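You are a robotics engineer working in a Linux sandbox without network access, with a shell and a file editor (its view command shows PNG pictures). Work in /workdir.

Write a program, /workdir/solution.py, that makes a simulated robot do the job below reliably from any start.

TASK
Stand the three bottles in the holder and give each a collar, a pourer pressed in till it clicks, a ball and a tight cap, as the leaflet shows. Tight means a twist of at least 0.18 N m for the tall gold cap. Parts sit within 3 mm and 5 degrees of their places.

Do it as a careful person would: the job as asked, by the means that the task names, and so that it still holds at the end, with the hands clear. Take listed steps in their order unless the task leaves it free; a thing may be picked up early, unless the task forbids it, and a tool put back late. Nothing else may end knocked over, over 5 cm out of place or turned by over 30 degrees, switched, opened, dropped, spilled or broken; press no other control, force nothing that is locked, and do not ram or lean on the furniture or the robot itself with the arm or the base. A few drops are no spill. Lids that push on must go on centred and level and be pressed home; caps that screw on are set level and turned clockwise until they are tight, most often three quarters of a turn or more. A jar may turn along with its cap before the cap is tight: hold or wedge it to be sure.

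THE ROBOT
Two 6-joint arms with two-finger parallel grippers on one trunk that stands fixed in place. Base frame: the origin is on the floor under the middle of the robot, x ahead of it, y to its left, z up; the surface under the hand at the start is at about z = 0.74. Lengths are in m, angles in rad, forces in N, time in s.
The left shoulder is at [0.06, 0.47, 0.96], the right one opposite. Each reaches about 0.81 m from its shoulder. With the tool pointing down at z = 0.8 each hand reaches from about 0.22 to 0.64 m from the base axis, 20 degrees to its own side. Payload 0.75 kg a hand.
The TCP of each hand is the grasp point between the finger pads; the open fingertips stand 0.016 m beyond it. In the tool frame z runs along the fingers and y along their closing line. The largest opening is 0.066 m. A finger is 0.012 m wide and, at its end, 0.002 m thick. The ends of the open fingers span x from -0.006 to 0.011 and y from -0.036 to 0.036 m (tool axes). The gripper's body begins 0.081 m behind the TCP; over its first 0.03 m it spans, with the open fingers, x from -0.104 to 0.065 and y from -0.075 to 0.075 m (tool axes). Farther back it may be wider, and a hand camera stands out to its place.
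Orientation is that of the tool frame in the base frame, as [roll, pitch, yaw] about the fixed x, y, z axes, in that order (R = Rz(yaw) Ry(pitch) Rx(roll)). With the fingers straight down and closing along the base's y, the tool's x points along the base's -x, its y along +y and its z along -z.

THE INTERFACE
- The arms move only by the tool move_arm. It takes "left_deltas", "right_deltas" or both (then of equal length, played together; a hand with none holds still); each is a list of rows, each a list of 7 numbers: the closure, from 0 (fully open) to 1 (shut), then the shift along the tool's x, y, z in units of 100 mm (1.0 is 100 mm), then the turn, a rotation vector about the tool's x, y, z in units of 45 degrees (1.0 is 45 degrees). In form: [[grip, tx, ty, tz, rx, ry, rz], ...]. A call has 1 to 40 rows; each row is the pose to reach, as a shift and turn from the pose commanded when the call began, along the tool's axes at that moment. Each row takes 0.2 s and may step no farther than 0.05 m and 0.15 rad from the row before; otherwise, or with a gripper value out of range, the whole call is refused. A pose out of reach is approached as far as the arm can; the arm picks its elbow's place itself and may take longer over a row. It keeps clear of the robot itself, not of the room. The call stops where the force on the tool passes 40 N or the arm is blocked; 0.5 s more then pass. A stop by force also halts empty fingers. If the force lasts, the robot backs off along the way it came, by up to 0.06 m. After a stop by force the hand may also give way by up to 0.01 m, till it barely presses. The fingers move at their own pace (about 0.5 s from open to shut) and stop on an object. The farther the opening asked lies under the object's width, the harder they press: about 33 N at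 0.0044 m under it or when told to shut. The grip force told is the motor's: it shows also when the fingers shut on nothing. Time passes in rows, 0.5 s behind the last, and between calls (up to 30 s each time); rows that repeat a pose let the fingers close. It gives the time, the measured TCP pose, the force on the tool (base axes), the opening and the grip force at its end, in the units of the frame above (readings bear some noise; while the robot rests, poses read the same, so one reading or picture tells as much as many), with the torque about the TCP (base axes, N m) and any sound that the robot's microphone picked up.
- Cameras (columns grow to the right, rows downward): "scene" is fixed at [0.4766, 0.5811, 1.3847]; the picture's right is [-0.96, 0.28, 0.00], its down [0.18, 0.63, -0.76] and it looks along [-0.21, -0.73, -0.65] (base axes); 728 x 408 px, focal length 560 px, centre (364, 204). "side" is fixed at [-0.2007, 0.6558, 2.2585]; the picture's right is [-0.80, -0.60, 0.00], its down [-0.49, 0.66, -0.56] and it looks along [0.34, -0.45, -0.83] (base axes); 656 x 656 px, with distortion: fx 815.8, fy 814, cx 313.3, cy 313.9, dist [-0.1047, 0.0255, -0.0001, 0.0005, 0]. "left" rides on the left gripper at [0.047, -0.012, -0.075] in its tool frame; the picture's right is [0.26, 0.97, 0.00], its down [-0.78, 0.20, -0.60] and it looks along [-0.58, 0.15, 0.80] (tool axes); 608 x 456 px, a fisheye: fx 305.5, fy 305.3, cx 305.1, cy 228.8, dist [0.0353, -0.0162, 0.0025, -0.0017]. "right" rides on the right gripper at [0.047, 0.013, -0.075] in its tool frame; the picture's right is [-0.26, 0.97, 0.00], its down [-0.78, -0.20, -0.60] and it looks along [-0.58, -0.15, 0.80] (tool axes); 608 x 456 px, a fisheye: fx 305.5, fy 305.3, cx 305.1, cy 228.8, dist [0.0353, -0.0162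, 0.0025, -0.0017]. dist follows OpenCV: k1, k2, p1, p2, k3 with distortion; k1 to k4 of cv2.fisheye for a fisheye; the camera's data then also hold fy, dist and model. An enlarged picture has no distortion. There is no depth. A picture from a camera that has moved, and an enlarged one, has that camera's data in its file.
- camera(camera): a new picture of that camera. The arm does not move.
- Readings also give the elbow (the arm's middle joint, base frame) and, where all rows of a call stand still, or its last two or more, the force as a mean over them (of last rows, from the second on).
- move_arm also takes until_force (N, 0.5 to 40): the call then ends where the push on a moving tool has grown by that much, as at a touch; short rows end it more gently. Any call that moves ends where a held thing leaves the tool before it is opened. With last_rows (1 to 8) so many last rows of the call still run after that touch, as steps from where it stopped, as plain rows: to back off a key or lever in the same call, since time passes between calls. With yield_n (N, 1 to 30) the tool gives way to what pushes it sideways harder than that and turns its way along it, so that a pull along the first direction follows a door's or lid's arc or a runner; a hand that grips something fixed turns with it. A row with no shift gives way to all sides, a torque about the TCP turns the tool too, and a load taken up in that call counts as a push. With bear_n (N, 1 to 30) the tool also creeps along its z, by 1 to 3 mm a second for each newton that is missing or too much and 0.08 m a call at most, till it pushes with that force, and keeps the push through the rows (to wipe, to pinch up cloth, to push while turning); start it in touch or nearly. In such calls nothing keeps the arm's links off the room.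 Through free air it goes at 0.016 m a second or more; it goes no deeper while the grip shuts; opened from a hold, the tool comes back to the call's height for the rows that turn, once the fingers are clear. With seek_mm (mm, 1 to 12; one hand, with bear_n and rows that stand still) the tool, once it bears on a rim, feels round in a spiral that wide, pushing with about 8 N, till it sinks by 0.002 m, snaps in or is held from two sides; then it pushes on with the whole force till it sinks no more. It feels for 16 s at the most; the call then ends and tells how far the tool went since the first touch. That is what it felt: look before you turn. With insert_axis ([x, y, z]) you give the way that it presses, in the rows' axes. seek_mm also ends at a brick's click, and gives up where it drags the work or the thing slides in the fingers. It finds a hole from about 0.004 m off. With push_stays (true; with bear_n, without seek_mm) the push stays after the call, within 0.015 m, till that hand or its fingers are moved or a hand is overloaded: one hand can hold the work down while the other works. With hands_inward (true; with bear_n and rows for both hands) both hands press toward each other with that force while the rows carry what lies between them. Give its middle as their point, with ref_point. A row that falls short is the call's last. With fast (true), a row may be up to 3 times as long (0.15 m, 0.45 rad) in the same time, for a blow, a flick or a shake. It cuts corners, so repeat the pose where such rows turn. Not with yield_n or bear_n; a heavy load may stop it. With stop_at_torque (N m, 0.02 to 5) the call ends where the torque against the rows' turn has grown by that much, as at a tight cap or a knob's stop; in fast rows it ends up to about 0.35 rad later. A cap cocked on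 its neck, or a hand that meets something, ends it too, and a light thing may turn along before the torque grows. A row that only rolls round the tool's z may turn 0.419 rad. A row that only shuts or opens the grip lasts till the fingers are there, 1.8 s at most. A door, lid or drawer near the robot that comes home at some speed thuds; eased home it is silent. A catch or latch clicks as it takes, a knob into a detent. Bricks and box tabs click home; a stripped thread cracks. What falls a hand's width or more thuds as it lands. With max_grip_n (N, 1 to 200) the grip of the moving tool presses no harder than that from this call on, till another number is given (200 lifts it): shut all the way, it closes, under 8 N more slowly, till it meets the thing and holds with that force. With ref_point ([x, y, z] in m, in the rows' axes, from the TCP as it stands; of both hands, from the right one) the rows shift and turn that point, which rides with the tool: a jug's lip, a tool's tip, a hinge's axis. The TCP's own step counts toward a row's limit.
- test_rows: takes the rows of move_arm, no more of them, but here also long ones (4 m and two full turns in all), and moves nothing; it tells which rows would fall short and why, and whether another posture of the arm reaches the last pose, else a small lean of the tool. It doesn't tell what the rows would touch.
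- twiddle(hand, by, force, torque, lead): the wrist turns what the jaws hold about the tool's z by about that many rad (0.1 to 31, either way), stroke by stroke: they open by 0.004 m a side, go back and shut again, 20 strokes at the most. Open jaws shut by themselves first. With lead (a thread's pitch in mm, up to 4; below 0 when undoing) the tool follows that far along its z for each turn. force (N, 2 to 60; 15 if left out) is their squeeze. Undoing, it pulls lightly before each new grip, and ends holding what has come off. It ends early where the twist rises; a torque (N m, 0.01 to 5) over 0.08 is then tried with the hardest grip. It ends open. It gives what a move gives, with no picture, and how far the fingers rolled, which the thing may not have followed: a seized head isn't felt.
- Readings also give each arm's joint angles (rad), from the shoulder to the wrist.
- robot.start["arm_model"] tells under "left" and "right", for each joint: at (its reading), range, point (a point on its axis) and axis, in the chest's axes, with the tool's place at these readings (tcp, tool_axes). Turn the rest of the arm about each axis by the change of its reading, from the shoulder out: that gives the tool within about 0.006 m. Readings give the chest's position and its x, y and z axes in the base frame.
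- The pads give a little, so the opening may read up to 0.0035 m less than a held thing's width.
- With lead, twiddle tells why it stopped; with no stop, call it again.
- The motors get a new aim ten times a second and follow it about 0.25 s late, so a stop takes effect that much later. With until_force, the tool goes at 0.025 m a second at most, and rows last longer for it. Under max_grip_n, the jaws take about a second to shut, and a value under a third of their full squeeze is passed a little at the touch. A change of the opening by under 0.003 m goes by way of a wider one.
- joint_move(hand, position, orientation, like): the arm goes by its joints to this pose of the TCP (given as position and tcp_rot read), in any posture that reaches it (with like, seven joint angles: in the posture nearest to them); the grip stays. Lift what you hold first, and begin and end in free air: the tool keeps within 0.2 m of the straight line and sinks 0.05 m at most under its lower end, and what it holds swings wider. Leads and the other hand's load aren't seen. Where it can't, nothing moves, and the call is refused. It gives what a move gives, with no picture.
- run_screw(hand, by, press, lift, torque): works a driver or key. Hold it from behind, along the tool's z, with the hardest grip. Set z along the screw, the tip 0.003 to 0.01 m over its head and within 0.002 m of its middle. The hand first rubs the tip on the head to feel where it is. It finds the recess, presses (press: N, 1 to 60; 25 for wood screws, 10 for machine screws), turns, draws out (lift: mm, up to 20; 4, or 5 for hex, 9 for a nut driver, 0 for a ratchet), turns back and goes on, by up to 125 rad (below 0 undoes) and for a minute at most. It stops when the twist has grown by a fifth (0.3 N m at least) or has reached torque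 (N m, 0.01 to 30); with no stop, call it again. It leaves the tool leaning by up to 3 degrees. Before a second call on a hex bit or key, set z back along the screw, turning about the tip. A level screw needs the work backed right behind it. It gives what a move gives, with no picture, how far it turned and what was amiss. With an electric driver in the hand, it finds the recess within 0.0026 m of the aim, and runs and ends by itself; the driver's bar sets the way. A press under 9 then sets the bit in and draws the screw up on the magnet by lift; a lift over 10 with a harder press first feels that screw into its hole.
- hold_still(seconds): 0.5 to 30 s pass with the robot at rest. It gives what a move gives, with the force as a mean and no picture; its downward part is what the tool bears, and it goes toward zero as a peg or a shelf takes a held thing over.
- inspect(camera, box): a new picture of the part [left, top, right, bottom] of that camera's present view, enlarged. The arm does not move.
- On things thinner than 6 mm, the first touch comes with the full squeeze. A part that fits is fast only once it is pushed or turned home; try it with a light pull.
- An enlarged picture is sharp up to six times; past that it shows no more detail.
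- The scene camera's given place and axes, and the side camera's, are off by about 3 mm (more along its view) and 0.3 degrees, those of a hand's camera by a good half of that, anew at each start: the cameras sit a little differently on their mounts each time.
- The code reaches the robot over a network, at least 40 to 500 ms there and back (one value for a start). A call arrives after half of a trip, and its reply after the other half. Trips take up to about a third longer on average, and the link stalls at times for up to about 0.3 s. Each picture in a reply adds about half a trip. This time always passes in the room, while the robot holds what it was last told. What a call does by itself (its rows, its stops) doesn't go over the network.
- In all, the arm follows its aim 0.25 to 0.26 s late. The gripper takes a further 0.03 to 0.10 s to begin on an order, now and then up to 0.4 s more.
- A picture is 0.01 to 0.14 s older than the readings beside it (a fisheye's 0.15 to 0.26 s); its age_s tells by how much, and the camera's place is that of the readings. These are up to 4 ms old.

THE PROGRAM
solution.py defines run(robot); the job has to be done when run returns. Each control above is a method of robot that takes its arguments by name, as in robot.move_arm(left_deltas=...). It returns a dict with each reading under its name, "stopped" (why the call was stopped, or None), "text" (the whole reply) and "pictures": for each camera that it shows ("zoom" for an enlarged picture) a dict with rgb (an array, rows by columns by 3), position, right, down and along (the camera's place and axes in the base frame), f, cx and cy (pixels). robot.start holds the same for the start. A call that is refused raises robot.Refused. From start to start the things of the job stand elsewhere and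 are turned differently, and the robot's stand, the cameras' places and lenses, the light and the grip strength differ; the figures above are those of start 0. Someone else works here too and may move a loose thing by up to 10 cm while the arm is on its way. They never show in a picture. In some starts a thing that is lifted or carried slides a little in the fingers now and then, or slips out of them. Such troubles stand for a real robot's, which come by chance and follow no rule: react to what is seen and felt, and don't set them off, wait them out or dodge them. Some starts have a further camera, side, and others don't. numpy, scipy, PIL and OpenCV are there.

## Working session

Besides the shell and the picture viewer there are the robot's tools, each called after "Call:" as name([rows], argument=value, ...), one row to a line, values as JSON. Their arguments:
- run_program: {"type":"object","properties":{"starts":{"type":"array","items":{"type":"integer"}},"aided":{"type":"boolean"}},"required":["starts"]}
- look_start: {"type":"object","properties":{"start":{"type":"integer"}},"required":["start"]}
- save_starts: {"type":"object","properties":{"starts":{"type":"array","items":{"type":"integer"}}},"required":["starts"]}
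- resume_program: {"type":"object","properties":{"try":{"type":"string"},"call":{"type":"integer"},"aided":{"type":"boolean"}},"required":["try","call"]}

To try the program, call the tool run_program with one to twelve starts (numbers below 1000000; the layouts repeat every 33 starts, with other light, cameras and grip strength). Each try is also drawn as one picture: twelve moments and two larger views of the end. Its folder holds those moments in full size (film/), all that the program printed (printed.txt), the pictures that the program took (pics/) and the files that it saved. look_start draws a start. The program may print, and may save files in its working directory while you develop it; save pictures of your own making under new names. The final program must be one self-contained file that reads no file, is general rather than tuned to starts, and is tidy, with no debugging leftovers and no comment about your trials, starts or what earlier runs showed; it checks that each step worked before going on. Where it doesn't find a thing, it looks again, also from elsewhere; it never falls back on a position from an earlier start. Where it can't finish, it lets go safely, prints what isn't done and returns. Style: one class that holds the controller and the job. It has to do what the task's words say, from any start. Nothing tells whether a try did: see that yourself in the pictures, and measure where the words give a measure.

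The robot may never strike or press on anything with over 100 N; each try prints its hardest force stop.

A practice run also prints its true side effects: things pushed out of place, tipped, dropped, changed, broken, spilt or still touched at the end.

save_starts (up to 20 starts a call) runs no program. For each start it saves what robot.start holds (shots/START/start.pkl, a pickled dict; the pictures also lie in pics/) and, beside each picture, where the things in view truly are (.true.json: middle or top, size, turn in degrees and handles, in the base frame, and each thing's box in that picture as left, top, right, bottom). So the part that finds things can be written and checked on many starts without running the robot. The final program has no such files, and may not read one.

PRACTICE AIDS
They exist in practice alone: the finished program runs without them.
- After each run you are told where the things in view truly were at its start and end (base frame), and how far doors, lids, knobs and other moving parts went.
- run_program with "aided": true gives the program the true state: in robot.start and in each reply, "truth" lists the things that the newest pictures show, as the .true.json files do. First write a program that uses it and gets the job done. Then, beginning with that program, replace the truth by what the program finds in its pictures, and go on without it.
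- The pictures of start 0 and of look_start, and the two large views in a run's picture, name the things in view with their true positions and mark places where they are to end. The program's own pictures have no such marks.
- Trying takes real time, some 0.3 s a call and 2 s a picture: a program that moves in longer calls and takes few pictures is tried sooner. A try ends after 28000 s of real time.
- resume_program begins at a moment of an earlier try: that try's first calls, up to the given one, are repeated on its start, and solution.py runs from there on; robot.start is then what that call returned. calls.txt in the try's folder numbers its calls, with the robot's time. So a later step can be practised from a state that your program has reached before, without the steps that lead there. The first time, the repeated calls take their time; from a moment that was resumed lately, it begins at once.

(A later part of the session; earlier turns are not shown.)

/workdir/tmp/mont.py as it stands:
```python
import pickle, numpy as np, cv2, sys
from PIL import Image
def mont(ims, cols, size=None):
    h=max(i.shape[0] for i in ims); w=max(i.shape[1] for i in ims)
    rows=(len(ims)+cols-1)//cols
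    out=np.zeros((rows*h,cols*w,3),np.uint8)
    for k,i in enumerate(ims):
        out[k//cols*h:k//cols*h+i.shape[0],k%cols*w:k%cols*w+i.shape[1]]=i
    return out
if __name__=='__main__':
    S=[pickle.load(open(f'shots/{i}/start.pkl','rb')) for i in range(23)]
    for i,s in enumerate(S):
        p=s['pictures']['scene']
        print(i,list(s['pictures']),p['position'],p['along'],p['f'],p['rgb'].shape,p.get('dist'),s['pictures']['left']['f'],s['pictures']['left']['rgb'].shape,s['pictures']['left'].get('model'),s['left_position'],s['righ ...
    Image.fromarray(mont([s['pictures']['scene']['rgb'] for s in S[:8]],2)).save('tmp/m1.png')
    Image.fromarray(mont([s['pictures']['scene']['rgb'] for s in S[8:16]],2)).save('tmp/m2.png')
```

Call:
look_start(start=4)

```text
time: 0.0
left_position: [0.2786, 0.0801, 1.0677]
left_tcp_rot: [3.131, -0.007, 3.141]
left_contact_force: [-0.6, 0.4, 1.4]
left_wrist_torque: [-0.02, -0.01, -0.01]
left_gripper_width: 0.066
left_gripper_force: 0.2
left_joint angles: [1.059, 0.326, 0.0, 1.103, 0.002, 1.724, 1.058]
left_elbow: [0.1349, 0.3369, 1.2249]
right_position: [0.4481, -0.3007, 1.0138]
right_tcp_rot: [-3.136, -0.012, -3.14]
right_contact_force: [0.4, 0.1, 0.7]
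right_wrist_torque: [0.03, -0.02, -0.01]
right_gripper_width: 0.066
right_gripper_force: 0.0
right_joint angles: [0.412, 0.232, 0.0, 1.421, 0.0, 1.501, 0.408]
right_elbow: [0.1758, -0.419, 1.238]
chest position: [0.0, 0.0002, 0.9599]
chest axes: [[1.0, 0.0, 0.0], [0.0, 1.0, 0.0], [0.0, 0.0, 1.0]]
pictures: runs/003_start4/pics/000_scene.png, runs/003_start4/pics/000_right.png, runs/003_start4/pics/000_left.png, runs/003_start4/pics/000_side.png
```

View /workdir/runs/003_start4/pics/000_left.png

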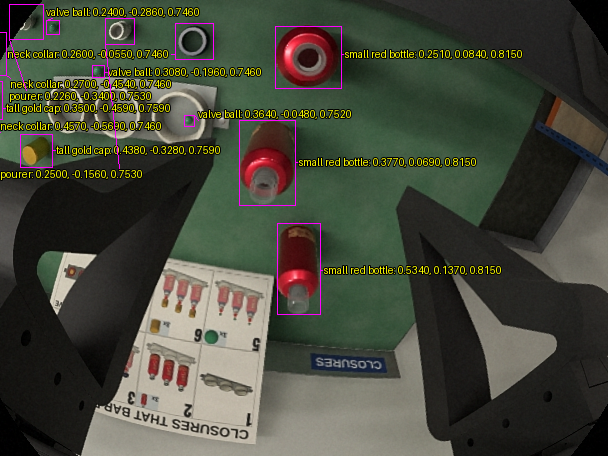

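```bash
cd /workdir; cat > solution.py <<'E'
import numpy as np, pickle, os, sys, time
from scipy.spatial.transform import Rotation as Rot
def run(robot):
    print(os.getcwd(), os.listdir('.'))
    print([m for m in dir(robot) if not m.startswith('_')])
    print(robot.start.get('truth'))
    t=time.time()
    for box in ([255,15,445,145],[265,35,355,90],[350,35,440,90],[265,85,355,140]):
        r=robot.inspect(camera='scene',box=box)
        print(time.time()-t,{k:(v if k!='pictures' else {c:{a:(b.shape if a=='rgb' else b) for a,b in p.items()} for c,p in v.items()}) for k,v in r.items() if k!='truth'})
    rows=[[0,0,-0.3*k/10*10,0,0,0,0] for k in range(1,11)]
    rowsl=[[0,0,0.3*k/10*10,0,0,0,0] for k in range(1,11)]
    r=robot.move_arm(right_deltas=rows,left_deltas=rowsl)
    print(time.time()-t,{k:(v if k!='pictures' else {c:{a:(b.shape if a=='rgb' else b) for a,b in p.items()} for c,p in v.items()}) for k,v in r.items() if k!='truth'})
    r=robot.inspect(camera='scene',box=[350,85,440,140])
    r=robot.inspect(camera='scene',box=[310,150,450,240])
    r=robot.camera(camera='scene')
    r=robot.camera(camera='right')
    print(time.time()-t,r['text'])
    r=robot.inspect(camera='right',box=[200,100,400,250])
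    print(time.time()-t,{k:(v if k!='pictures' else {c:{a:(b.shape if a=='rgb' else b) for a,b in p.items()} for c,p in v.items()}) for k,v in r.items()})
E
```

```text
(no output)
```

Call:
run_program(starts=[5], aided=true)

```text
start 5: the program ran to its end; ended at 6 s after 10 calls; force stops 0; side effects: none; picture: runs/004_start5/film.png
truly, at the start (base frame, m): small red bottle middle [0.502, 0.348, 0.815], turned 75.0 degrees; neck collar middle [0.393, -0.371, 0.746], turned 26.0 degrees; valve ball middle [0.533, 0.065, 0.746], turned 78.0 degrees; small red bottle middle [0.307, 0.342, 0.815], turned -33.0 degrees; neck collar middle [0.248, -0.111, 0.746], turned -162.0 degrees; valve ball middle [0.492, -0.348, 0.746], turned 97.0 degrees; small red bottle middle [0.471, 0.078, 0.815], turned -9.0 degrees; neck collar middle [0.359, -0.269, 0.746], turned 159.0 degrees; valve ball middle [0.266, -0.002, 0.746], turned -147.0 degrees; pourer middle [0.54, -0.247, 0.753], turned 1.0 degrees; tall gold cap middle [0.291, -0.441, 0.759], turned 108.0 degrees; pourer middle [0.309, -0.36, 0.753], turned -81.0 degrees; tall gold cap middle [0.441, -0.269, 0.759], turned 77.0 degrees; pourer middle [0.289, -0.196, 0.753], turned 92.0 degrees; tall gold cap middle [0.236, -0.21, 0.759], turned -167.0 degrees; ball rest middle [0.485, -0.08, 0.744], turned -90.0 degrees
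truly, at the end (base frame, m): small red bottle middle [0.502, 0.348, 0.815], turned 75.0 degrees; neck collar middle [0.393, -0.371, 0.746], turned 26.0 degrees; valve ball middle [0.533, 0.065, 0.746], turned 78.0 degrees; small red bottle middle [0.307, 0.342, 0.815], turned -33.0 degrees; neck collar middle [0.248, -0.111, 0.746], turned -162.0 degrees; valve ball middle [0.492, -0.348, 0.746], turned 97.0 degrees; small red bottle middle [0.471, 0.078, 0.815], turned -9.0 degrees; neck collar middle [0.359, -0.269, 0.746], turned 159.0 degrees; valve ball middle [0.266, -0.002, 0.746], turned -147.0 degrees; pourer middle [0.54, -0.247, 0.753], turned 1.0 degrees; tall gold cap middle [0.291, -0.441, 0.759], turned 108.0 degrees; pourer middle [0.309, -0.36, 0.753], turned -81.0 degrees; tall gold cap middle [0.441, -0.269, 0.759], turned 77.0 degrees; pourer middle [0.289, -0.196, 0.753], turned 92.0 degrees; tall gold cap middle [0.236, -0.21, 0.759], turned -167.0 degrees; ball rest middle [0.485, -0.08, 0.744], turned -90.0 degrees
 'size': [0.059, 0.059, 0.15], 'yaw': 75.0, 'tilt': 0, 'foot_top_z': [0.74, 0.89]}, {'name': 'neck collar', 'centre': [0.393, -0.371, 0.746], 'size': [0.04, 0.04, 0.013], 'yaw': 26.0, 'tilt': 0, 'foot_top_z': [0.74, 0.753]}, {'name': 'valve ball', 'centre': [0.533, 0.065, 0.746], 'size': [0.013, 0.013, 0.013], 'yaw': 78.0, 'tilt': 0, 'foot_top_z': [0.74, 0.753]}, {'name': 'small red bottle', 'centre': [0.307, 0.342, 0.815], 'size': [0.059, 0.059, 0.15], 'yaw': -33.0, 'tilt': 0, 'foot_top_z': [0.74, 0.89]}, {'name': 'neck collar', 'centre': [0.248, -0.111, 0.746], 'size': [0.04, 0.04, 0.013], 'yaw': -162.0, 'tilt': 0, 'foot_top_z': [0.74, 0.753]}, {'name': 'valve ball', 'centre': [0.492, -0.348, 0.746], 'size': [0.013, 0.013, 0.013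], 'yaw': 97.0, 'tilt': 0, 'foot_top_z': [0.74, 0.753]}, {'name': 'small red bottle', 'centre': [0.471, 0.078, 0.815], 'size': [0.059, 0.059, 0.15], 'yaw': -9.0, 'tilt': 0, 'foot_top_z': [0.74, 0.89]}, {'name': 'neck collar', 'centre': [0.359, -0.269, 0.746], 'size': [0.04, 0.04, 0.013], 'yaw': 159.0, 'tilt': 0, 'foot_top_z': [0.74, 0.753]}, {'name': 'valve ball', 'centre': [0.266, -0.002, 0.746], 'size': [0.013, 0.013, 0.013], 'yaw': -147.0, 'tilt': 0, 'foot_top_z': [0.74, 0.753]}, {'name': 'pourer', 'centre': [0.54, -0.247, 0.753], 'size': [0.026, 0.026, 0.027], 'yaw': 1.0, 'tilt': 0, 'foot_top_z': [0.74, 0.767]}, {'name': 'tall gold cap', 'centre': [0.291, -0.441, 0.759], 'size': [0.035, 0.035, 0.039], 'yaw': 108.0, 'tilt': 0, 'foot_top_z': [0.74, 0.779]}, {'name': 'pourer', 'centre': [0.309, -0.36, 0.753], 'size': [0.026, 0.026, 0.027], 'yaw': -81.0, 'tilt': 0, 'foot_top_z': [0.74, 0.767]}, {'name': 'tall gold cap', 'centre': [0.441, -0.269, 0.759], 'size': [0.035, 0.035, 0.039], 'yaw': 77.0, 'tilt': 0, 'foot_top_z': [0.74, 0.779]}, {'name': 'pourer', 'centre': [0.289, -0.196, 0.753], 'size': [0.026, 0.026, 0.027], 'yaw': 92.0, 'tilt': 0, 'foot_top_z': [0.74, 0.767]}, {'name': 'tall gold cap', 'centre': [0.236, -0.21, 0.759], 'size': [0.035, 0.035, 0.039], 'yaw': -167.0, 'tilt': 0, 'foot_top_z': [0.74, 0.779]}, {'name': 'ball rest', 'centre': [0.485, -0.08, 0.744], 'size': [0.16, 0.044, 0.009], 'yaw': -90.0, 'tilt': 0, 'foot_top_z': [0.74, 0.749]}], 'pictures': {'zoom': {'position': array([ 0.2977, -0.3784,  1.1018]), 'right': array([ 0.2542,  0.9672, -0.0077]), 'down': array([ 0.7895, -0.2029,  0.5793]), 'along': array([ 0.5586, -0.1533, -0.8151]), 'f': 847.3, 'cx': 320.5, 'cy': 470.0, 'age_s': 0.187, 'rgb': (608, 608, 3)}}}
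```

```bash
cd /workdir/runs/004_start5; ls . pics film; cat calls.txt; python - <<'E'
import re
t=open('printed.txt').read()
t=re.sub(r"'truth': \[.*?\}\]","",t)
for l in t.split('\n'): print(l[:2600])
E
```

```text
.:
calls.txt
film
film.png
pics
printed.txt
solution.py

film:
00_0s.png
01_0s.png
02_0s.png
03_5s.png
04_5s.png
05_5s.png
06_5s.png
07_5s.png
08_5s.png
09_6s.png
10_6s.png
11_6s.png

pics:
000_left.json
000_left.png
000_right.json
000_right.png
000_scene.json
000_scene.png
000_side.json
000_side.png
001_zoom.json
001_zoom.png
002_zoom.json
002_zoom.png
003_zoom.json
003_zoom.png
004_zoom.json
004_zoom.png
006_zoom.json
006_zoom.png
007_zoom.json
007_zoom.png
008_scene.json
008_scene.png
009_right.json
009_right.png
010_zoom.json
010_zoom.png
1 0.2 s inspect
2 0.5 s inspect
3 0.8 s inspect
4 1.2 s inspect
5 4.1 s move_arm
6 4.3 s inspect
7 4.7 s inspect
8 5.0 s camera
9 5.3 s camera
10 5.7 s inspect
/workdir/runs/004_start5 ['.link', 'solution.py', 'printed.txt', 'pics']
['Refused', 'start']
[{'name': 'small red bottle', 'centre': [0.502, 0.348, 0.815], 'size': [0.059, 0.059, 0.15], 'yaw': 75.0, 'tilt': 0, 'foot_top_z': [0.74, 0.89]}, {'name': 'neck collar', 'centre': [0.393, -0.371, 0.746], 'size': [0.04, 0.04, 0.013], 'yaw': 26.0, 'tilt': 0, 'foot_top_z': [0.74, 0.753]}, {'name': 'valve ball', 'centre': [0.533, 0.065, 0.746], 'size': [0.013, 0.013, 0.013], 'yaw': 78.0, 'tilt': 0, 'foot_top_z': [0.74, 0.753]}, {'name': 'small red bottle', 'centre': [0.307, 0.342, 0.815], 'size': [0.059, 0.059, 0.15], 'yaw': -33.0, 'tilt': 0, 'foot_top_z': [0.74, 0.89]}, {'name': 'neck collar', 'centre': [0.248, -0.111, 0.746], 'size': [0.04, 0.04, 0.013], 'yaw': -162.0, 'tilt': 0, 'foot_top_z': [0.74, 0.753]}, {'name': 'valve ball', 'centre': [0.492, -0.348, 0.746], 'size':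 [0.013, 0.013, 0.013], 'yaw': 97.0, 'tilt': 0, 'foot_top_z': [0.74, 0.753]}, {'name': 'small red bottle', 'centre': [0.471, 0.078, 0.815], 'size': [0.059, 0.059, 0.15], 'yaw': -9.0, 'tilt': 0, 'foot_top_z': [0.74, 0.89]}, {'name': 'neck collar', 'centre': [0.359, -0.269, 0.746], 'size': [0.04, 0.04, 0.013], 'yaw': 159.0, 'tilt': 0, 'foot_top_z': [0.74, 0.753]}, {'name': 'valve ball', 'centre': [0.266, -0.002, 0.746], 'size': [0.013, 0.013, 0.013], 'yaw': -147.0, 'tilt': 0, 'foot_top_z': [0.74, 0.753]}, {'name': 'pourer', 'centre': [0.54, -0.247, 0.753], 'size': [0.026, 0.026, 0.027], 'yaw': 1.0, 'tilt': 0, 'foot_top_z': [0.74, 0.767]}, {'name': 'tall gold cap', 'centre': [0.291, -0.441, 0.759], 'size': [0.035, 0.035, 0.039], 'yaw': 108.0, 'tilt': 0, 'foot_top_z': [0.74, 0.779]}, {'name': 'pourer', 'centre': [0.309, -0.36, 0.753], 'size': [0.026, 0.026, 0.027], 'yaw': -81.0, 'tilt': 0, 'foot_top_z': [0.74, 0.767]}, {'name': 'tall gold cap', 'centre': [0.441, -0.269, 0.759], 'size': [0.035, 0.035, 0.039], 'yaw': 77.0, 'tilt': 0, 'foot_top_z': [0.74, 0.779]}, {'name': 'pourer', 'centre': [0.289, -0.196, 0.753], 'size': [0.026, 0.026, 0.027], 'yaw': 92.0, 'tilt': 0, 'foot_top_z': [0.74, 0.767]}, {'name': 'tall gold cap', 'centre': [0.236, -0.21, 0.759], 'size': [0.035, 0.035, 0.039], 'yaw': -167.0, 'tilt': 0, 'foot_top_z': [0.74, 0.779]}, {'name': 'ball rest', 'centre': [0.485, -0.08, 0.744], 'size': [0.16, 0.044, 0.009], 'yaw': -90.0, 'tilt': 0, 'foot_top_z': [0.74, 0.749]}]
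1.2118895053863525 {'stopped': None, 'text': '3.14 times; it has an f, cx and cy of its own', '3.14 times; it has an f, cx and cy of its own': '', 'pictures': {'zoom': {'position': array([-0.1666,  0.0565,  2.1057]), 'right': array([-0.1159, -0.9933,  0.    ]), 'down': array([-0.919 ,  0.1072, -0.3795]), 'along': array([ 0.3769, -0.044 , -0.9252]), 'f': 1759.1, 'cx': 407.9, 'cy': 593.2, 'age_s': 0.077, 'rgb': (408, 728, 3)}}}
2.4085261821746826 {'stopped': None, 'text': '7.42 times; it has an f, cx and cy of its own', '7.42 times; it has an f, cx and cy of its own': '', 'pictures': {'zoom': {'position': array([-0.1666,  0.0565,  2.1057]), 'right': array([-0.1159, -0.9933,  0.    ]), 'down': array([-0.919 ,  0.1072, -0.3795]), 'along': array([ 0.3769, -0.044 , -0.9252]), 'f': 4157.8, 'cx': 764.6, 'cy': 1253.7, 'age_s': 0.075, 'rgb': (408, 728, 3)}}}
3.3259308338165283 {'stopped': None, 'text': '7.42 times; it has an f, cx and cy of its own', '7.42 times; it has an f, cx and cy of its own': '', 'pictures': {'zoom': {'position': array([-0.1666,  0.0565,  2.1057]), 'right': array([-0.1159, -0.9933,  0.    ]), 'down': array([-0.919 ,  0.1072, -0.3795]), 'along': array([ 0.3769, -0.044 , -0.9252]), 'f': 4157.8, 'cx': 134.0, 'cy': 1253.7, 'age_s': 0.083, 'rgb': (408, 728, 3)}}}
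4.3720245361328125 {'stopped': None, 'text': '7.42 times; it has an f, cx and cy of its own', '7.42 times; it has an f, cx and cy of its own': '', 'pictures': {'zoom': {'position': array([-0.1666,  0.0565,  2.1057]), 'right': array([-0.1159, -0.9933,  0.    ]), 'down': array([-0.919 ,  0.1072, -0.3795]), 'along': array([ 0.3769, -0.044 , -0.9252]), 'f': 4157.8, 'cx': 764.6, 'cy': 882.8, 'age_s': 0.067, 'rgb': (408, 728, 3)}}}
7.246692657470703 {'stopped': None, 'text': "time: 4.1\nleft_position: [0.3186, 0.4584, 1.0743]\nleft_tcp_rot: [-3.138, -0.021, 3.138]\nleft_contact_force: [12.2, -0.8, 4.3]\nleft_wrist_torque: [0.09, 0.02, -0.01]\nleft_gripper_width: 0.0661\nleft_gripper_force: 0.0\nleft_joint angles: [0.04, -0.316, 0.0, 1.854, 0.005, 1.627, 0.037]\nleft_elbow: [0.023, 0.471, 1.2638]\nright_position: [0.3434, -0.39, 1.0269]\nright_tcp_rot: [-3.137, -0.022, -3.138]\nright_contact_force: [12.4, 4.1, 5.2]\nright_wrist_torque: [-0.15, 0.29, -0.03]\nright_gripper_width: 0.0661\nright_gripper_force: 0.1\nright_joint angles: [0.274, -0.19, 0.0, 1.892, 0.002, 1.463, 0.271]\nright_elbow: [0.0608, -0.4699, 1.2659]\nleft joints allow a turn about the tool's z of: [2.967, -2.967]\nright joints allow a turn about the tool's z of: [2.793, -3.316]\nchest position: [0.0002, 0.0001, 0.96]\nchest axes: [[1.0, 0.0, 0.0], [0.0, 1.0, 0.0], [0.0, 0.0, 1.0]]", 'time': 4.1, 'left_position': [0.3186, 0.4584, 1.0743], 'left_tcp_rot': [-3.138, -0.021, 3.138], 'left_contact_force': [12.2, -0.8, 4.3], 'left_wrist_torque': [0.09, 0.02, -0.01], 'left_gripper_width': 0.0661, 'left_gripper_force': 0.0, 'left_joint angles': [0.04, -0.316, 0.0, 1.854, 0.005, 1.627, 0.037], 'left_elbow': [0.023, 0.471, 1.2638], 'right_position': [0.3434, -0.39, 1.0269], 'right_tcp_rot': [-3.137, -0.022, -3.138], 'right_contact_force':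 [12.4, 4.1, 5.2], 'right_wrist_torque': [-0.15, 0.29, -0.03], 'right_gripper_width': 0.0661, 'right_gripper_force': 0.1, 'right_joint angles': [0.274, -0.19, 0.0, 1.892, 0.002, 1.463, 0.271], 'right_elbow': [0.0608, -0.4699, 1.2659], "left joints allow a turn about the tool's z of": [2.967, -2.967], "right joints allow a turn about the tool's z of": [2.793, -3.316], 'chest position': [0.0002, 0.0001, 0.96], 'chest axes': [[1.0, 0.0, 0.0], [0.0, 1.0, 0.0], [0.0, 0.0, 1.0]], 'pictures': {}}
12.416847229003906 taken
14.002196788787842 {'stopped': None, 'text': '2.77 times; it has an f, cx and cy of its own', '2.77 times; it has an f, cx and cy of its own': '', , 'pictures': {'zoom': {'position': array([ 0.2977, -0.3784,  1.1018]), 'right': array([ 0.2542,  0.9672, -0.0077]), 'down': array([ 0.7895, -0.2029,  0.5793]), 'along': array([ 0.5586, -0.1533, -0.8151]), 'f': 847.3, 'cx': 320.5, 'cy': 470.0, 'age_s': 0.187, 'rgb': (608, 608, 3)}}}
```

```bash
cd /workdir; cat > tmp/m.py <<'E'
import sys,numpy as np,cv2
from PIL import Image
sys.path.insert(0,'/workdir/tmp')
from mont import mont
out,cols,sc=sys.argv[1],int(sys.argv[2]),float(sys.argv[3])
ims=[]
for f in sys.argv[4:]:
    i=np.array(Image.open(f).convert('RGB'))
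    if sc!=1: i=cv2.resize(i,None,fx=sc,fy=sc,interpolation=cv2.INTER_AREA if sc<1 else cv2.INTER_CUBIC)
    cv2.putText(i,f.split('/')[-1][:-4],(3,12),0,0.4,(255,255,0),1)
    ims.append(i)
Image.fromarray(mont(ims,cols)).save(out)
E
cd runs/004_start5/pics; python /workdir/tmp/m.py /workdir/tmp/m1.png 2 1 002_zoom.png 003_zoom.png 004_zoom.png 006_zoom.png 007_zoom.png 008_scene.png
```

```text
(no output)
```

View /workdir/tmp/m1.png

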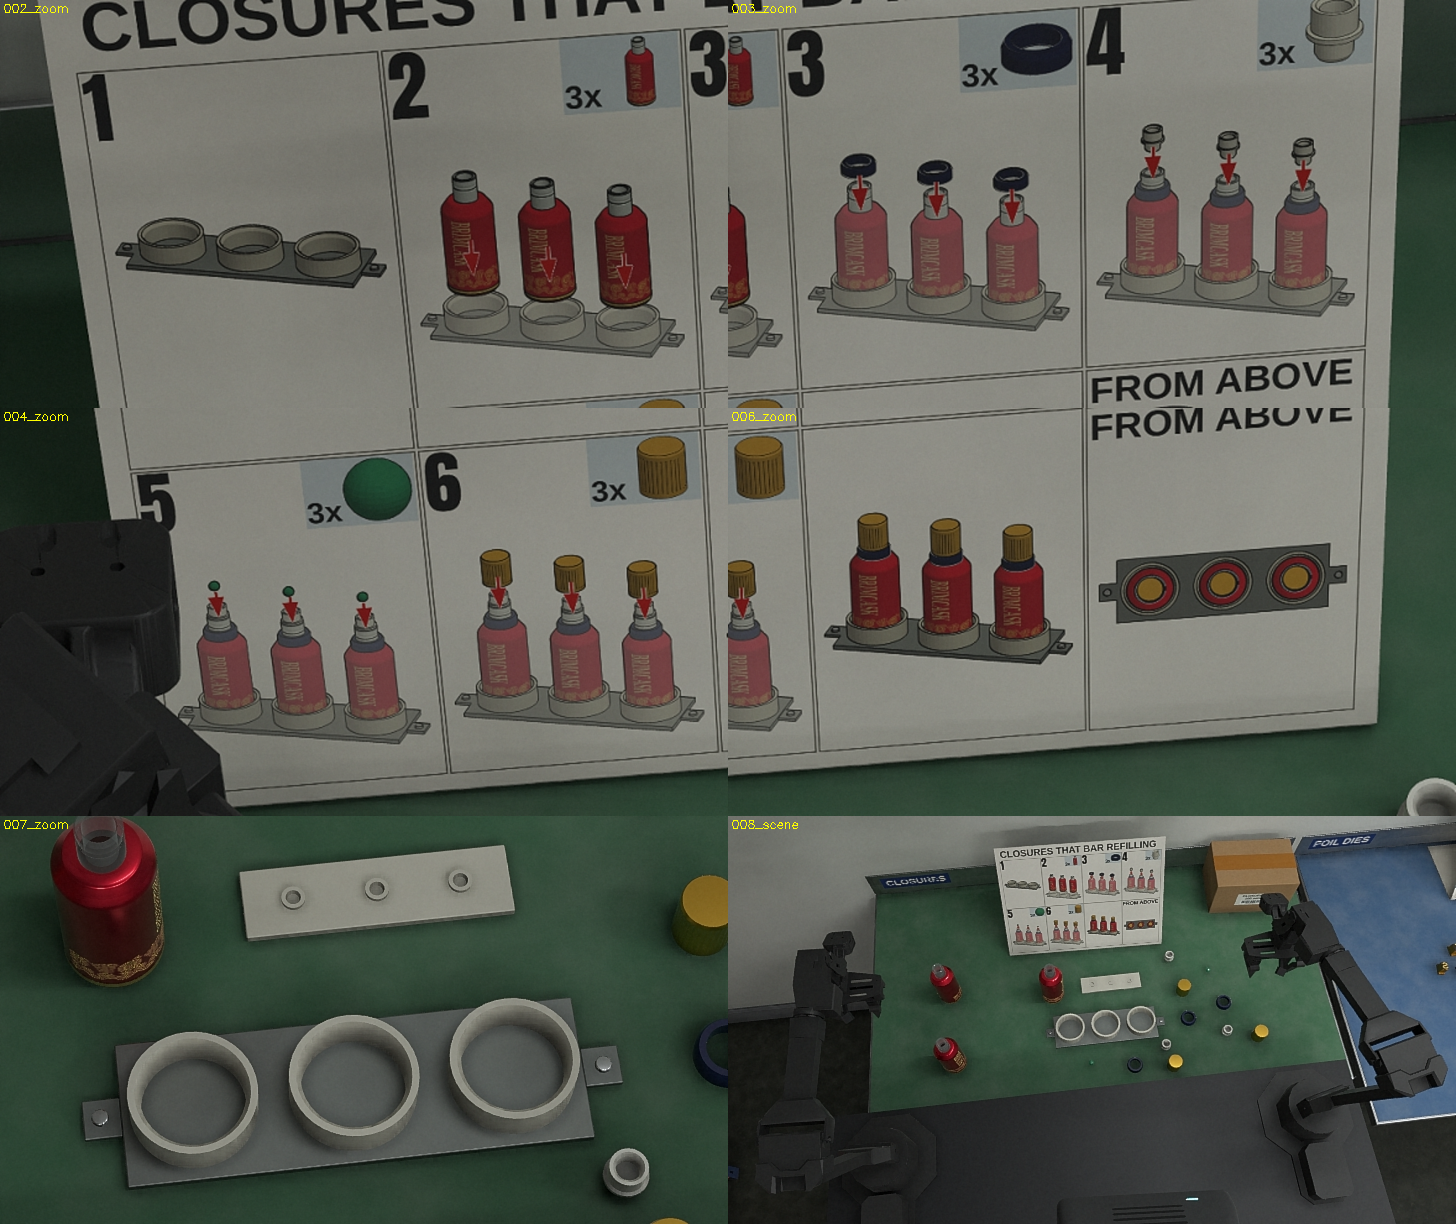

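View /workdir/runs/004_start5/pics/010_zoom.png

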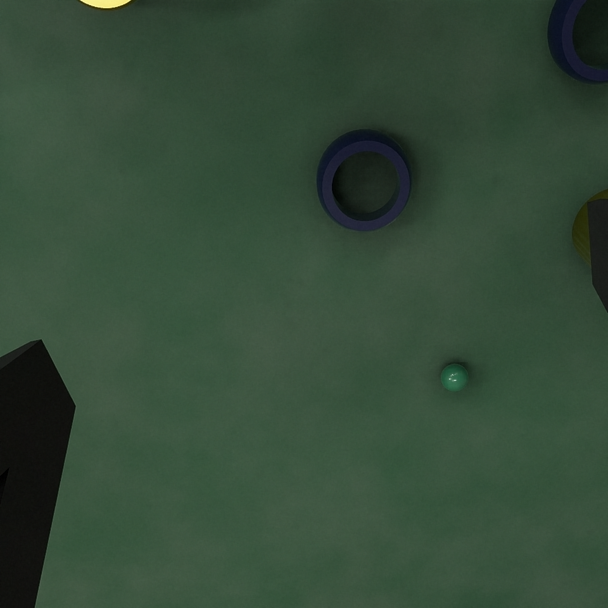

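```bash
cd /workdir; mkdir -p dev; cat > dev/base0.py <<'E'
import numpy as np, pickle, os, sys, time, cv2
from scipy.spatial.transform import Rotation as Rot
np.set_printoptions(precision=4,suppress=True,linewidth=200)
DOWN=np.diag([-1.,1,-1])
def rz(a): return Rot.from_rotvec([0,0,a]).as_matrix()
def ry(a): return Rot.from_rotvec([0,a,0]).as_matrix()
def rx(a): return Rot.from_rotvec([a,0,0]).as_matrix()
class Logged:
    def __init__(s,robot):
        s._r=robot; s.start=robot.start; s.Refused=robot.Refused; s._f=open('log.pkl','wb'); s.n=0
        s._dump('start',{},robot.start)
    def _dump(s,name,kw,r):
        r=dict(r); r['pictures']={c:{a:b for a,b in p.items() if a!='rgb'} for c,p in r.get('pictures',{}).items()}
        pickle.dump((s.n,name,kw,r),s._f); s._f.flush()
    def note(s,**kw):
        pickle.dump((s.n,'note',kw,{}),s._f); s._f.flush()
    def __getattr__(s,name):
        def call(**kw):
            r=getattr(s._r,name)(**kw); s.n+=1; s._dump(name,kw,r); return r
        return call
def project(p,X):
    R=np.array([p['right'],p['down'],p['along']]); c=(np.atleast_2d(X)-p['position'])@R.T
    f=p['f']; fy=p.get('fy',f)
    if p.get('model')=='fisheye':
        r=np.hypot(c[:,0],c[:,1])+1e-12; t=np.arctan2(r,c[:,2]); k=p['dist']
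        s=t*(1+k[0]*t**2+k[1]*t**4+k[2]*t**6+k[3]*t**8)/r; x,y=c[:,0]*s,c[:,1]*s
    else:
        x,y=c[:,0]/c[:,2],c[:,1]/c[:,2]
        if 'dist' in p:
            k1,k2,p1,p2,k3=p['dist']; r2=x*x+y*y; s=1+k1*r2+k2*r2**2+k3*r2**3
            x,y=x*s+2*p1*x*y+p2*(r2+2*x*x),y*s+p1*(r2+2*y*y)+2*p2*x*y
    return np.stack([f*x+p['cx'],fy*y+p['cy']],1)
class Base:
    def __init__(s,robot):
        s.robot=Logged(robot); s.r=robot.start; s.cams=dict(robot.start['pictures'])
        s.cmd={h:s.pose(h) for h in('left','right')}; s.grip={'left':0,'right':0}
        s.mount={}
        for h in s.cmd:
            p,R=s.pose(h); c=s.cams[h]
            s.mount[h]=(R.T@(c['position']-p),np.array([c['right'],c['down'],c['along']])@R)
    def pose(s,h): return np.array(s.r[h+'_position']),Rot.from_euler('xyz',s.r[h+'_tcp_rot']).as_matrix()
    def jm(s,h,p,R):
        s.r=s.robot.joint_move(hand=h,position=list(map(float,p)),orientation=list(map(float,Rot.from_matrix(R).as_euler('xyz'))),like=s.r[h+'_joint angles'])
        s.cmd[h]=(np.array(p,float),R); s.robot.note(cmd=s.cmd[h],hand=h); return s.r
    def go(s,h,p=None,R=None,grip=None,step=0.04,turn=0.14,hold=0,**kw):
        p0,R0=s.cmd[h]; p=p0 if p is None else np.array(p,float); R=R0 if R is None else R
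        if grip is not None: s.grip[h]=grip
        d=R0.T@(p-p0); w=Rot.from_matrix(R0.T@R).as_rotvec()
        n=int(max(1,np.ceil(np.linalg.norm(d)/step),np.ceil(np.linalg.norm(w)/turn)))
        rows=[[float(s.grip[h])]+list(map(float,d*k/n*10))+list(map(float,w*k/n/(np.pi/4))) for k in range(1,n+1)]
        rows+=[rows[-1]]*hold
        s.r=s.robot.move_arm(**{h+'_deltas':rows},**kw); s.cmd[h]=(p,R); s.robot.note(cmd=s.cmd[h],hand=h)
        if s.r['stopped']: print('STOP',s.r['stopped'])
        return s.r
    def show(s,h,tag=''):
        p,R=s.pose(h); pc,Rc=s.cmd[h]
        print(s.robot.n,tag,'t',s.r['time'],'p',p,'err',np.round((p-pc)*1e3,1),np.round(np.degrees(Rot.from_matrix(R@Rc.T).as_rotvec()),2),'F',s.r[h+'_contact_force'],'w',s.r[h+'_gripper_width'],s.r[h+'_gripper_force'])
    def cam(s,c):
        d=dict(s.cams[c])
        if c in s.mount:
            p,R=s.pose(c); o,A=s.mount[c]; A=A@R.T
            d.update(position=p+R@o,right=A[0],down=A[1],along=A[2])
        return d
    def zoom(s,c,X,rad):
        d=s.cam(c); u=project(d,X)[0]; h=d['f']*rad/np.linalg.norm(np.array(X)-d['position'])
        H,W=d['rgb'].shape[:2]
        box=[max(0,u[0]-h),max(0,u[1]-h),min(W,u[0]+h),min(H,u[1]+h)]
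        try: return s.robot.inspect(camera=c,box=[int(round(b)) for b in box])['pictures']['zoom']
        except s.robot.Refused as e: print('refused',e,box)
E
cat dev/base0.py - > solution.py <<'E'
def run(robot):
    b=Base(robot); T=robot.start['truth']
    b.jm('left',[0.3,0.42,1.08],DOWN); b.show('left')
    print(b.r['text'])
    b.jm('right',[0.3,-0.55,1.08],DOWN); b.show('right')
    print(b.robot.test_rows(right_deltas=[[0,0,0,0,0,0,0],[0,-8,0,0,0,0,0]])['text'])
    for X in ([0.317,-0.258,0.746],[0.257,-0.144,0.753],[0.42,-0.304,0.759],[0.447,0.079,0.87],[0.447,0.079,0.77],[0.365,-0.0,0.75],[0.485,-0.03,0.745]):
        d=np.linalg.norm(np.array(X)-b.cams['scene']['position'])
        b.zoom('scene',X,d*31/560)
    for X,z in (([0.317,-0.258,0.746],0.79),([0.257,-0.144,0.753],0.80),([0.263,-0.347,0.759],0.815),([0.437,-0.194,0.746],0.79),([0.238,0.017,0.875],0.925)):
        b.go('right',[X[0],X[1],0.98]); b.show('right')
        b.go('right',[X[0],X[1],z]); b.show('right')
        b.robot.camera(camera='right')
        b.zoom('right',X,0.035)
        b.go('right',[X[0],X[1],0.98]); b.show('right')
    b.go('right',[0.4,0.1,1.05],step=0.05); b.show('right')
    b.zoom('scene',[0.4,0.1,1.08],0.07)
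    b.go('right',None,rz(np.pi/2)@DOWN); b.show('right')
    b.zoom('scene',[0.4,0.1,1.08],0.07)
    b.go('right',grip=1); b.show('right')
    b.zoom('scene',[0.4,0.1,1.08],0.07)
    b.robot.camera(camera='right')
    b.zoom('right',b.pose('right')[0],0.03)
E
```

```text
(no output)
```

Call:
run_program(starts=[0], aided=true)

```text
start 0: the program ran to its end; ended at 36 s after 43 calls; force stops 0; side effects: none; picture: runs/005_start0/film.png
truly, at the start (base frame, m): small red bottle middle [0.509, 0.172, 0.815], turned -25.0 degrees; neck collar middle [0.317, -0.258, 0.746], turned -42.0 degrees; valve ball middle [0.437, -0.194, 0.746], turned -162.0 degrees; small red bottle middle [0.238, 0.017, 0.815], turned -108.0 degrees; neck collar middle [0.39, -0.504, 0.746], turned -143.0 degrees; valve ball middle [0.515, 0.039, 0.746], turned 129.0 degrees; small red bottle middle [0.447, 0.079, 0.815], turned 71.0 degrees; neck collar middle [0.45, -0.406, 0.746], turned 27.0 degrees; valve ball middle [0.553, -0.107, 0.746], turned -100.0 degrees; pourer middle [0.257, -0.144, 0.753], turned 143.0 degrees; tall gold cap middle [0.565, -0.413, 0.759], turned 127.0 degrees; pourer middle [0.525, -0.317, 0.753], turned -3.0 degrees; tall gold cap middle [0.42, -0.304, 0.759], turned -87.0 degrees; pourer middle [0.409, -0.252, 0.753], turned -12.0 degrees; tall gold cap middle [0.263, -0.347, 0.759], turned 118.0 degrees; ball rest middle [0.485, -0.08, 0.744], turned -90.0 degrees
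truly, at the end (base frame, m): small red bottle middle [0.509, 0.172, 0.815], turned -25.0 degrees; neck collar middle [0.317, -0.258, 0.746], turned -42.0 degrees; valve ball middle [0.437, -0.194, 0.746], turned -162.0 degrees; small red bottle middle [0.238, 0.017, 0.815], turned -108.0 degrees; neck collar middle [0.39, -0.504, 0.746], turned -143.0 degrees; valve ball middle [0.515, 0.039, 0.746], turned 129.0 degrees; small red bottle middle [0.447, 0.079, 0.815], turned 71.0 degrees; neck collar middle [0.45, -0.406, 0.746], turned 27.0 degrees; valve ball middle [0.553, -0.107, 0.746], turned -100.0 degrees; pourer middle [0.257, -0.144, 0.753], turned 143.0 degrees; tall gold cap middle [0.565, -0.413, 0.759], turned 127.0 degrees; pourer middle [0.525, -0.317, 0.753], turned -3.0 degrees; tall gold cap middle [0.42, -0.304, 0.759], turned -87.0 degrees; pourer middle [0.409, -0.252, 0.753], turned -12.0 degrees; tall gold cap middle [0.263, -0.347, 0.759], turned 118.0 degrees; ball rest middle [0.485, -0.08, 0.744], turned -90.0 degrees
ight_joint angles: [0.878, 0.141, 0.0, 1.443, 0.0, 1.567, 0.878]
right_elbow: [0.1248, -0.392, 1.2491]
chest position: [-0.0002, -0.0001, 0.96]
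chest axes: [[1.0, 0.0001, 0.0], [-0.0001, 1.0, 0.0], [0.0, 0.0, 1.0]]
2  t 3.9 p [ 0.3042 -0.5499  1.0738] err [ 4.2  0.1 -6.2] [0.49 1.2  0.09] F [11.7, -3.2, 4.2] w 0.0661 0.0
right hand would fall short: row 2 (row 2: the arm is stretched; short by 0.531 m and 0.0 rad; no clear posture reaches the last pose from here)
11  t 7.1 p [ 0.3135 -0.2657  0.9785] err [-3.5 -7.7 -1.5] [-0.61  0.8   0.1 ] F [-9.2, -8.0, -1.7] w 0.0661 0.1
12  t 8.7 p [ 0.3194 -0.2593  0.792 ] err [ 2.4 -1.3  2. ] [-0.09  0.17 -0.02] F [3.1, 2.4, 5.7] w 0.0661 0.1
15  t 10.5 p [ 0.3129 -0.2617  0.9688] err [ -4.1  -3.7 -11.2] [-1.53  1.89  0.12] F [1.1, 0.7, -8.0] w 0.0661 0.0
16  t 11.9 p [ 0.2572 -0.1456  0.9774] err [ 0.2 -1.6 -2.6] [-0.61  0.4   0.09] F [-6.0, -12.2, -4.4] w 0.0661 0.0
17  t 13.5 p [ 0.2585 -0.1422  0.8003] err [1.5 1.8 0.3] [-0.21  0.17  0.09] F [0.9, 3.5, 4.8] w 0.0661 0.1
20  t 15.3 p [ 0.2556 -0.1464  0.9637] err [ -1.4  -2.4 -16.3] [-2.21  1.37  0.12] F [0.9, 1.0, -7.8] w 0.0661 0.1
21  t 17.1 p [ 0.2635 -0.3428  0.9777] err [ 0.5  4.2 -2.3] [-0.49  1.03  0.1 ] F [9.7, 6.2, 0.9] w 0.0661 0.1
22  t 18.7 p [ 0.2633 -0.3483  0.8153] err [ 0.3 -1.3  0.3] [0.03 0.   0.09] F [1.8, 2.0, 6.9] w 0.0661 0.0
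25  t 20.6 p [ 0.2591 -0.3507  0.9662] err [ -3.9  -3.7 -13.8] [-0.89  1.72  0.1 ] F [1.8, 1.7, -8.2] w 0.0661 0.0
26  t 22.4 p [ 0.4348 -0.1977  0.9717] err [-2.2 -3.7 -8.3] [-0.38  0.8  -0.02] F [-13.0, -9.6, -4.0] w 0.0661 0.1
27  t 24.0 p [ 0.4386 -0.1984  0.7914] err [ 1.6 -4.4  1.4] [-0.21  0.4   0.03] F [2.8, 2.2, 4.5] w 0.0661 0.0
30  t 25.8 p [ 0.4369 -0.1956  0.958 ] err [ -0.1  -1.6 -22. ] [-1.69  2.64  0.01] F [-0.3, -0.3, -6.5] w 0.0661 0.0
31  t 28.0 p [0.2381 0.0125 0.9723] err [ 0.1 -4.5 -7.7] [-0.78  0.4   0.09] F [-7.8, -20.4, -5.1] w 0.0661 0.0
32  t 29.1 p [0.2387 0.015  0.9238] err [ 0.7 -2.  -1.2] [-0.38  0.17  0.09] F [1.2, 3.0, 4.8] w 0.0661 0.1
35  t 30.3 p [0.2389 0.0163 0.9715] err [ 0.9 -0.7 -8.5] [-1.12  0.51  0.1 ] F [-6.0, -17.4, -5.6] w 0.0661 0.1
36  t 31.5 p [0.2835 0.0389 0.9926] err [-116.5  -61.1  -57.4] [-0.78  0.4  -0.03] F [-6.3, -14.1, -3.1] w 0.0661 0.0
38  t 34.8 p [0.283  0.0364 0.9708] err [-117.   -63.6  -79.2] [-2.81  1.3  -0.16] F [6.5, 14.8, 0.1] w 0.0661 0.0
40  t 36.1 p [0.2831 0.0363 0.971 ] err [-116.9  -63.7  -79. ] [-2.81  1.3  -0.16] F [12.3, 26.8, 4.6] w 0.0 23.6
```

```bash
cd /workdir/runs/005_start0/pics; ls *.png | tr '\n' ' '; python /workdir/tmp/m.py /workdir/tmp/m1.png 2 1 004_zoom.png 005_zoom.png 006_zoom.png 007_zoom.png 008_zoom.png 009_zoom.png;  python /workdir/tmp/m.py /workdir/tmp/m2.png 3 0.85 014_zoom.png 019_zoom.png 024_zoom.png 029_zoom.png 034_zoom.png 043_zoom.png; cd ..; python - <<'E'
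import pickle
f=open('log.pkl','rb')
while 1:
    try: n,name,kw,r=pickle.load(f)
    except EOFError: break
    if n==36 and name!='note': print(r['text'])
E
```

```text
000_left.png 000_right.png 000_scene.png 000_side.png 004_zoom.png 005_zoom.png 006_zoom.png 007_zoom.png 008_zoom.png 009_zoom.png 010_zoom.png 014_right.png 015_zoom.png 020_right.png 021_zoom.png 026_right.png 027_zoom.png 032_right.png 033_zoom.png 038_right.png 039_zoom.png 042_zoom.png 045_zoom.png 047_zoom.png 048_right.png 049_zoom.png time: 31.5
left_position: [0.3007, 0.4196, 1.0752]
left_tcp_rot: [3.14, -0.017, 3.141]
left_contact_force: [3.2, -1.3, -0.3]
left_wrist_torque: [-0.04, 0.03, 0.01]
left_gripper_width: 0.0661
left_gripper_force: 0.0
left_joint angles: [0.204, -0.361, 0.0, 1.888, 0.003, 1.634, 0.204]
left_elbow: [0.0109, 0.4802, 1.2619]
right_position: [0.2835, 0.0389, 0.9926]
right_tcp_rot: [-3.128, -0.007, 3.141]
right_contact_force: [-6.3, -14.1, -3.1]
right_wrist_torque: [0.28, -0.14, -0.04]
right_gripper_width: 0.0661
right_gripper_force: 0.0
right_joint angles: [1.157, 0.937, 0.0, 0.284, 0.002, 1.937, 1.157]
right_elbow: [0.1722, -0.216, 1.0902]
right hand out of reach, approached as far as the arm can: row 2 (row 2: the arm is stretched; short by 0.045 m and 0.0 rad)
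right joints allow a turn about the tool's z of: [1.745, -4.189]
chest position: [-0.0002, -0.0001, 0.96]
chest axes: [[1.0, 0.0, 0.0], [0.0, 1.0, 0.0], [0.0, 0.0, 1.0]]Traceback (most recent call last):
  File "/workdir/tmp/m.py", line 8, in <module>
    i=np.array(Image.open(f).convert('RGB'))
               ~~~~~~~~~~^^^
    fp = builtins.open(filename, "rb")
FileNotFoundError: [Errno 2] No such file or directory: '014_zoom.png'
```

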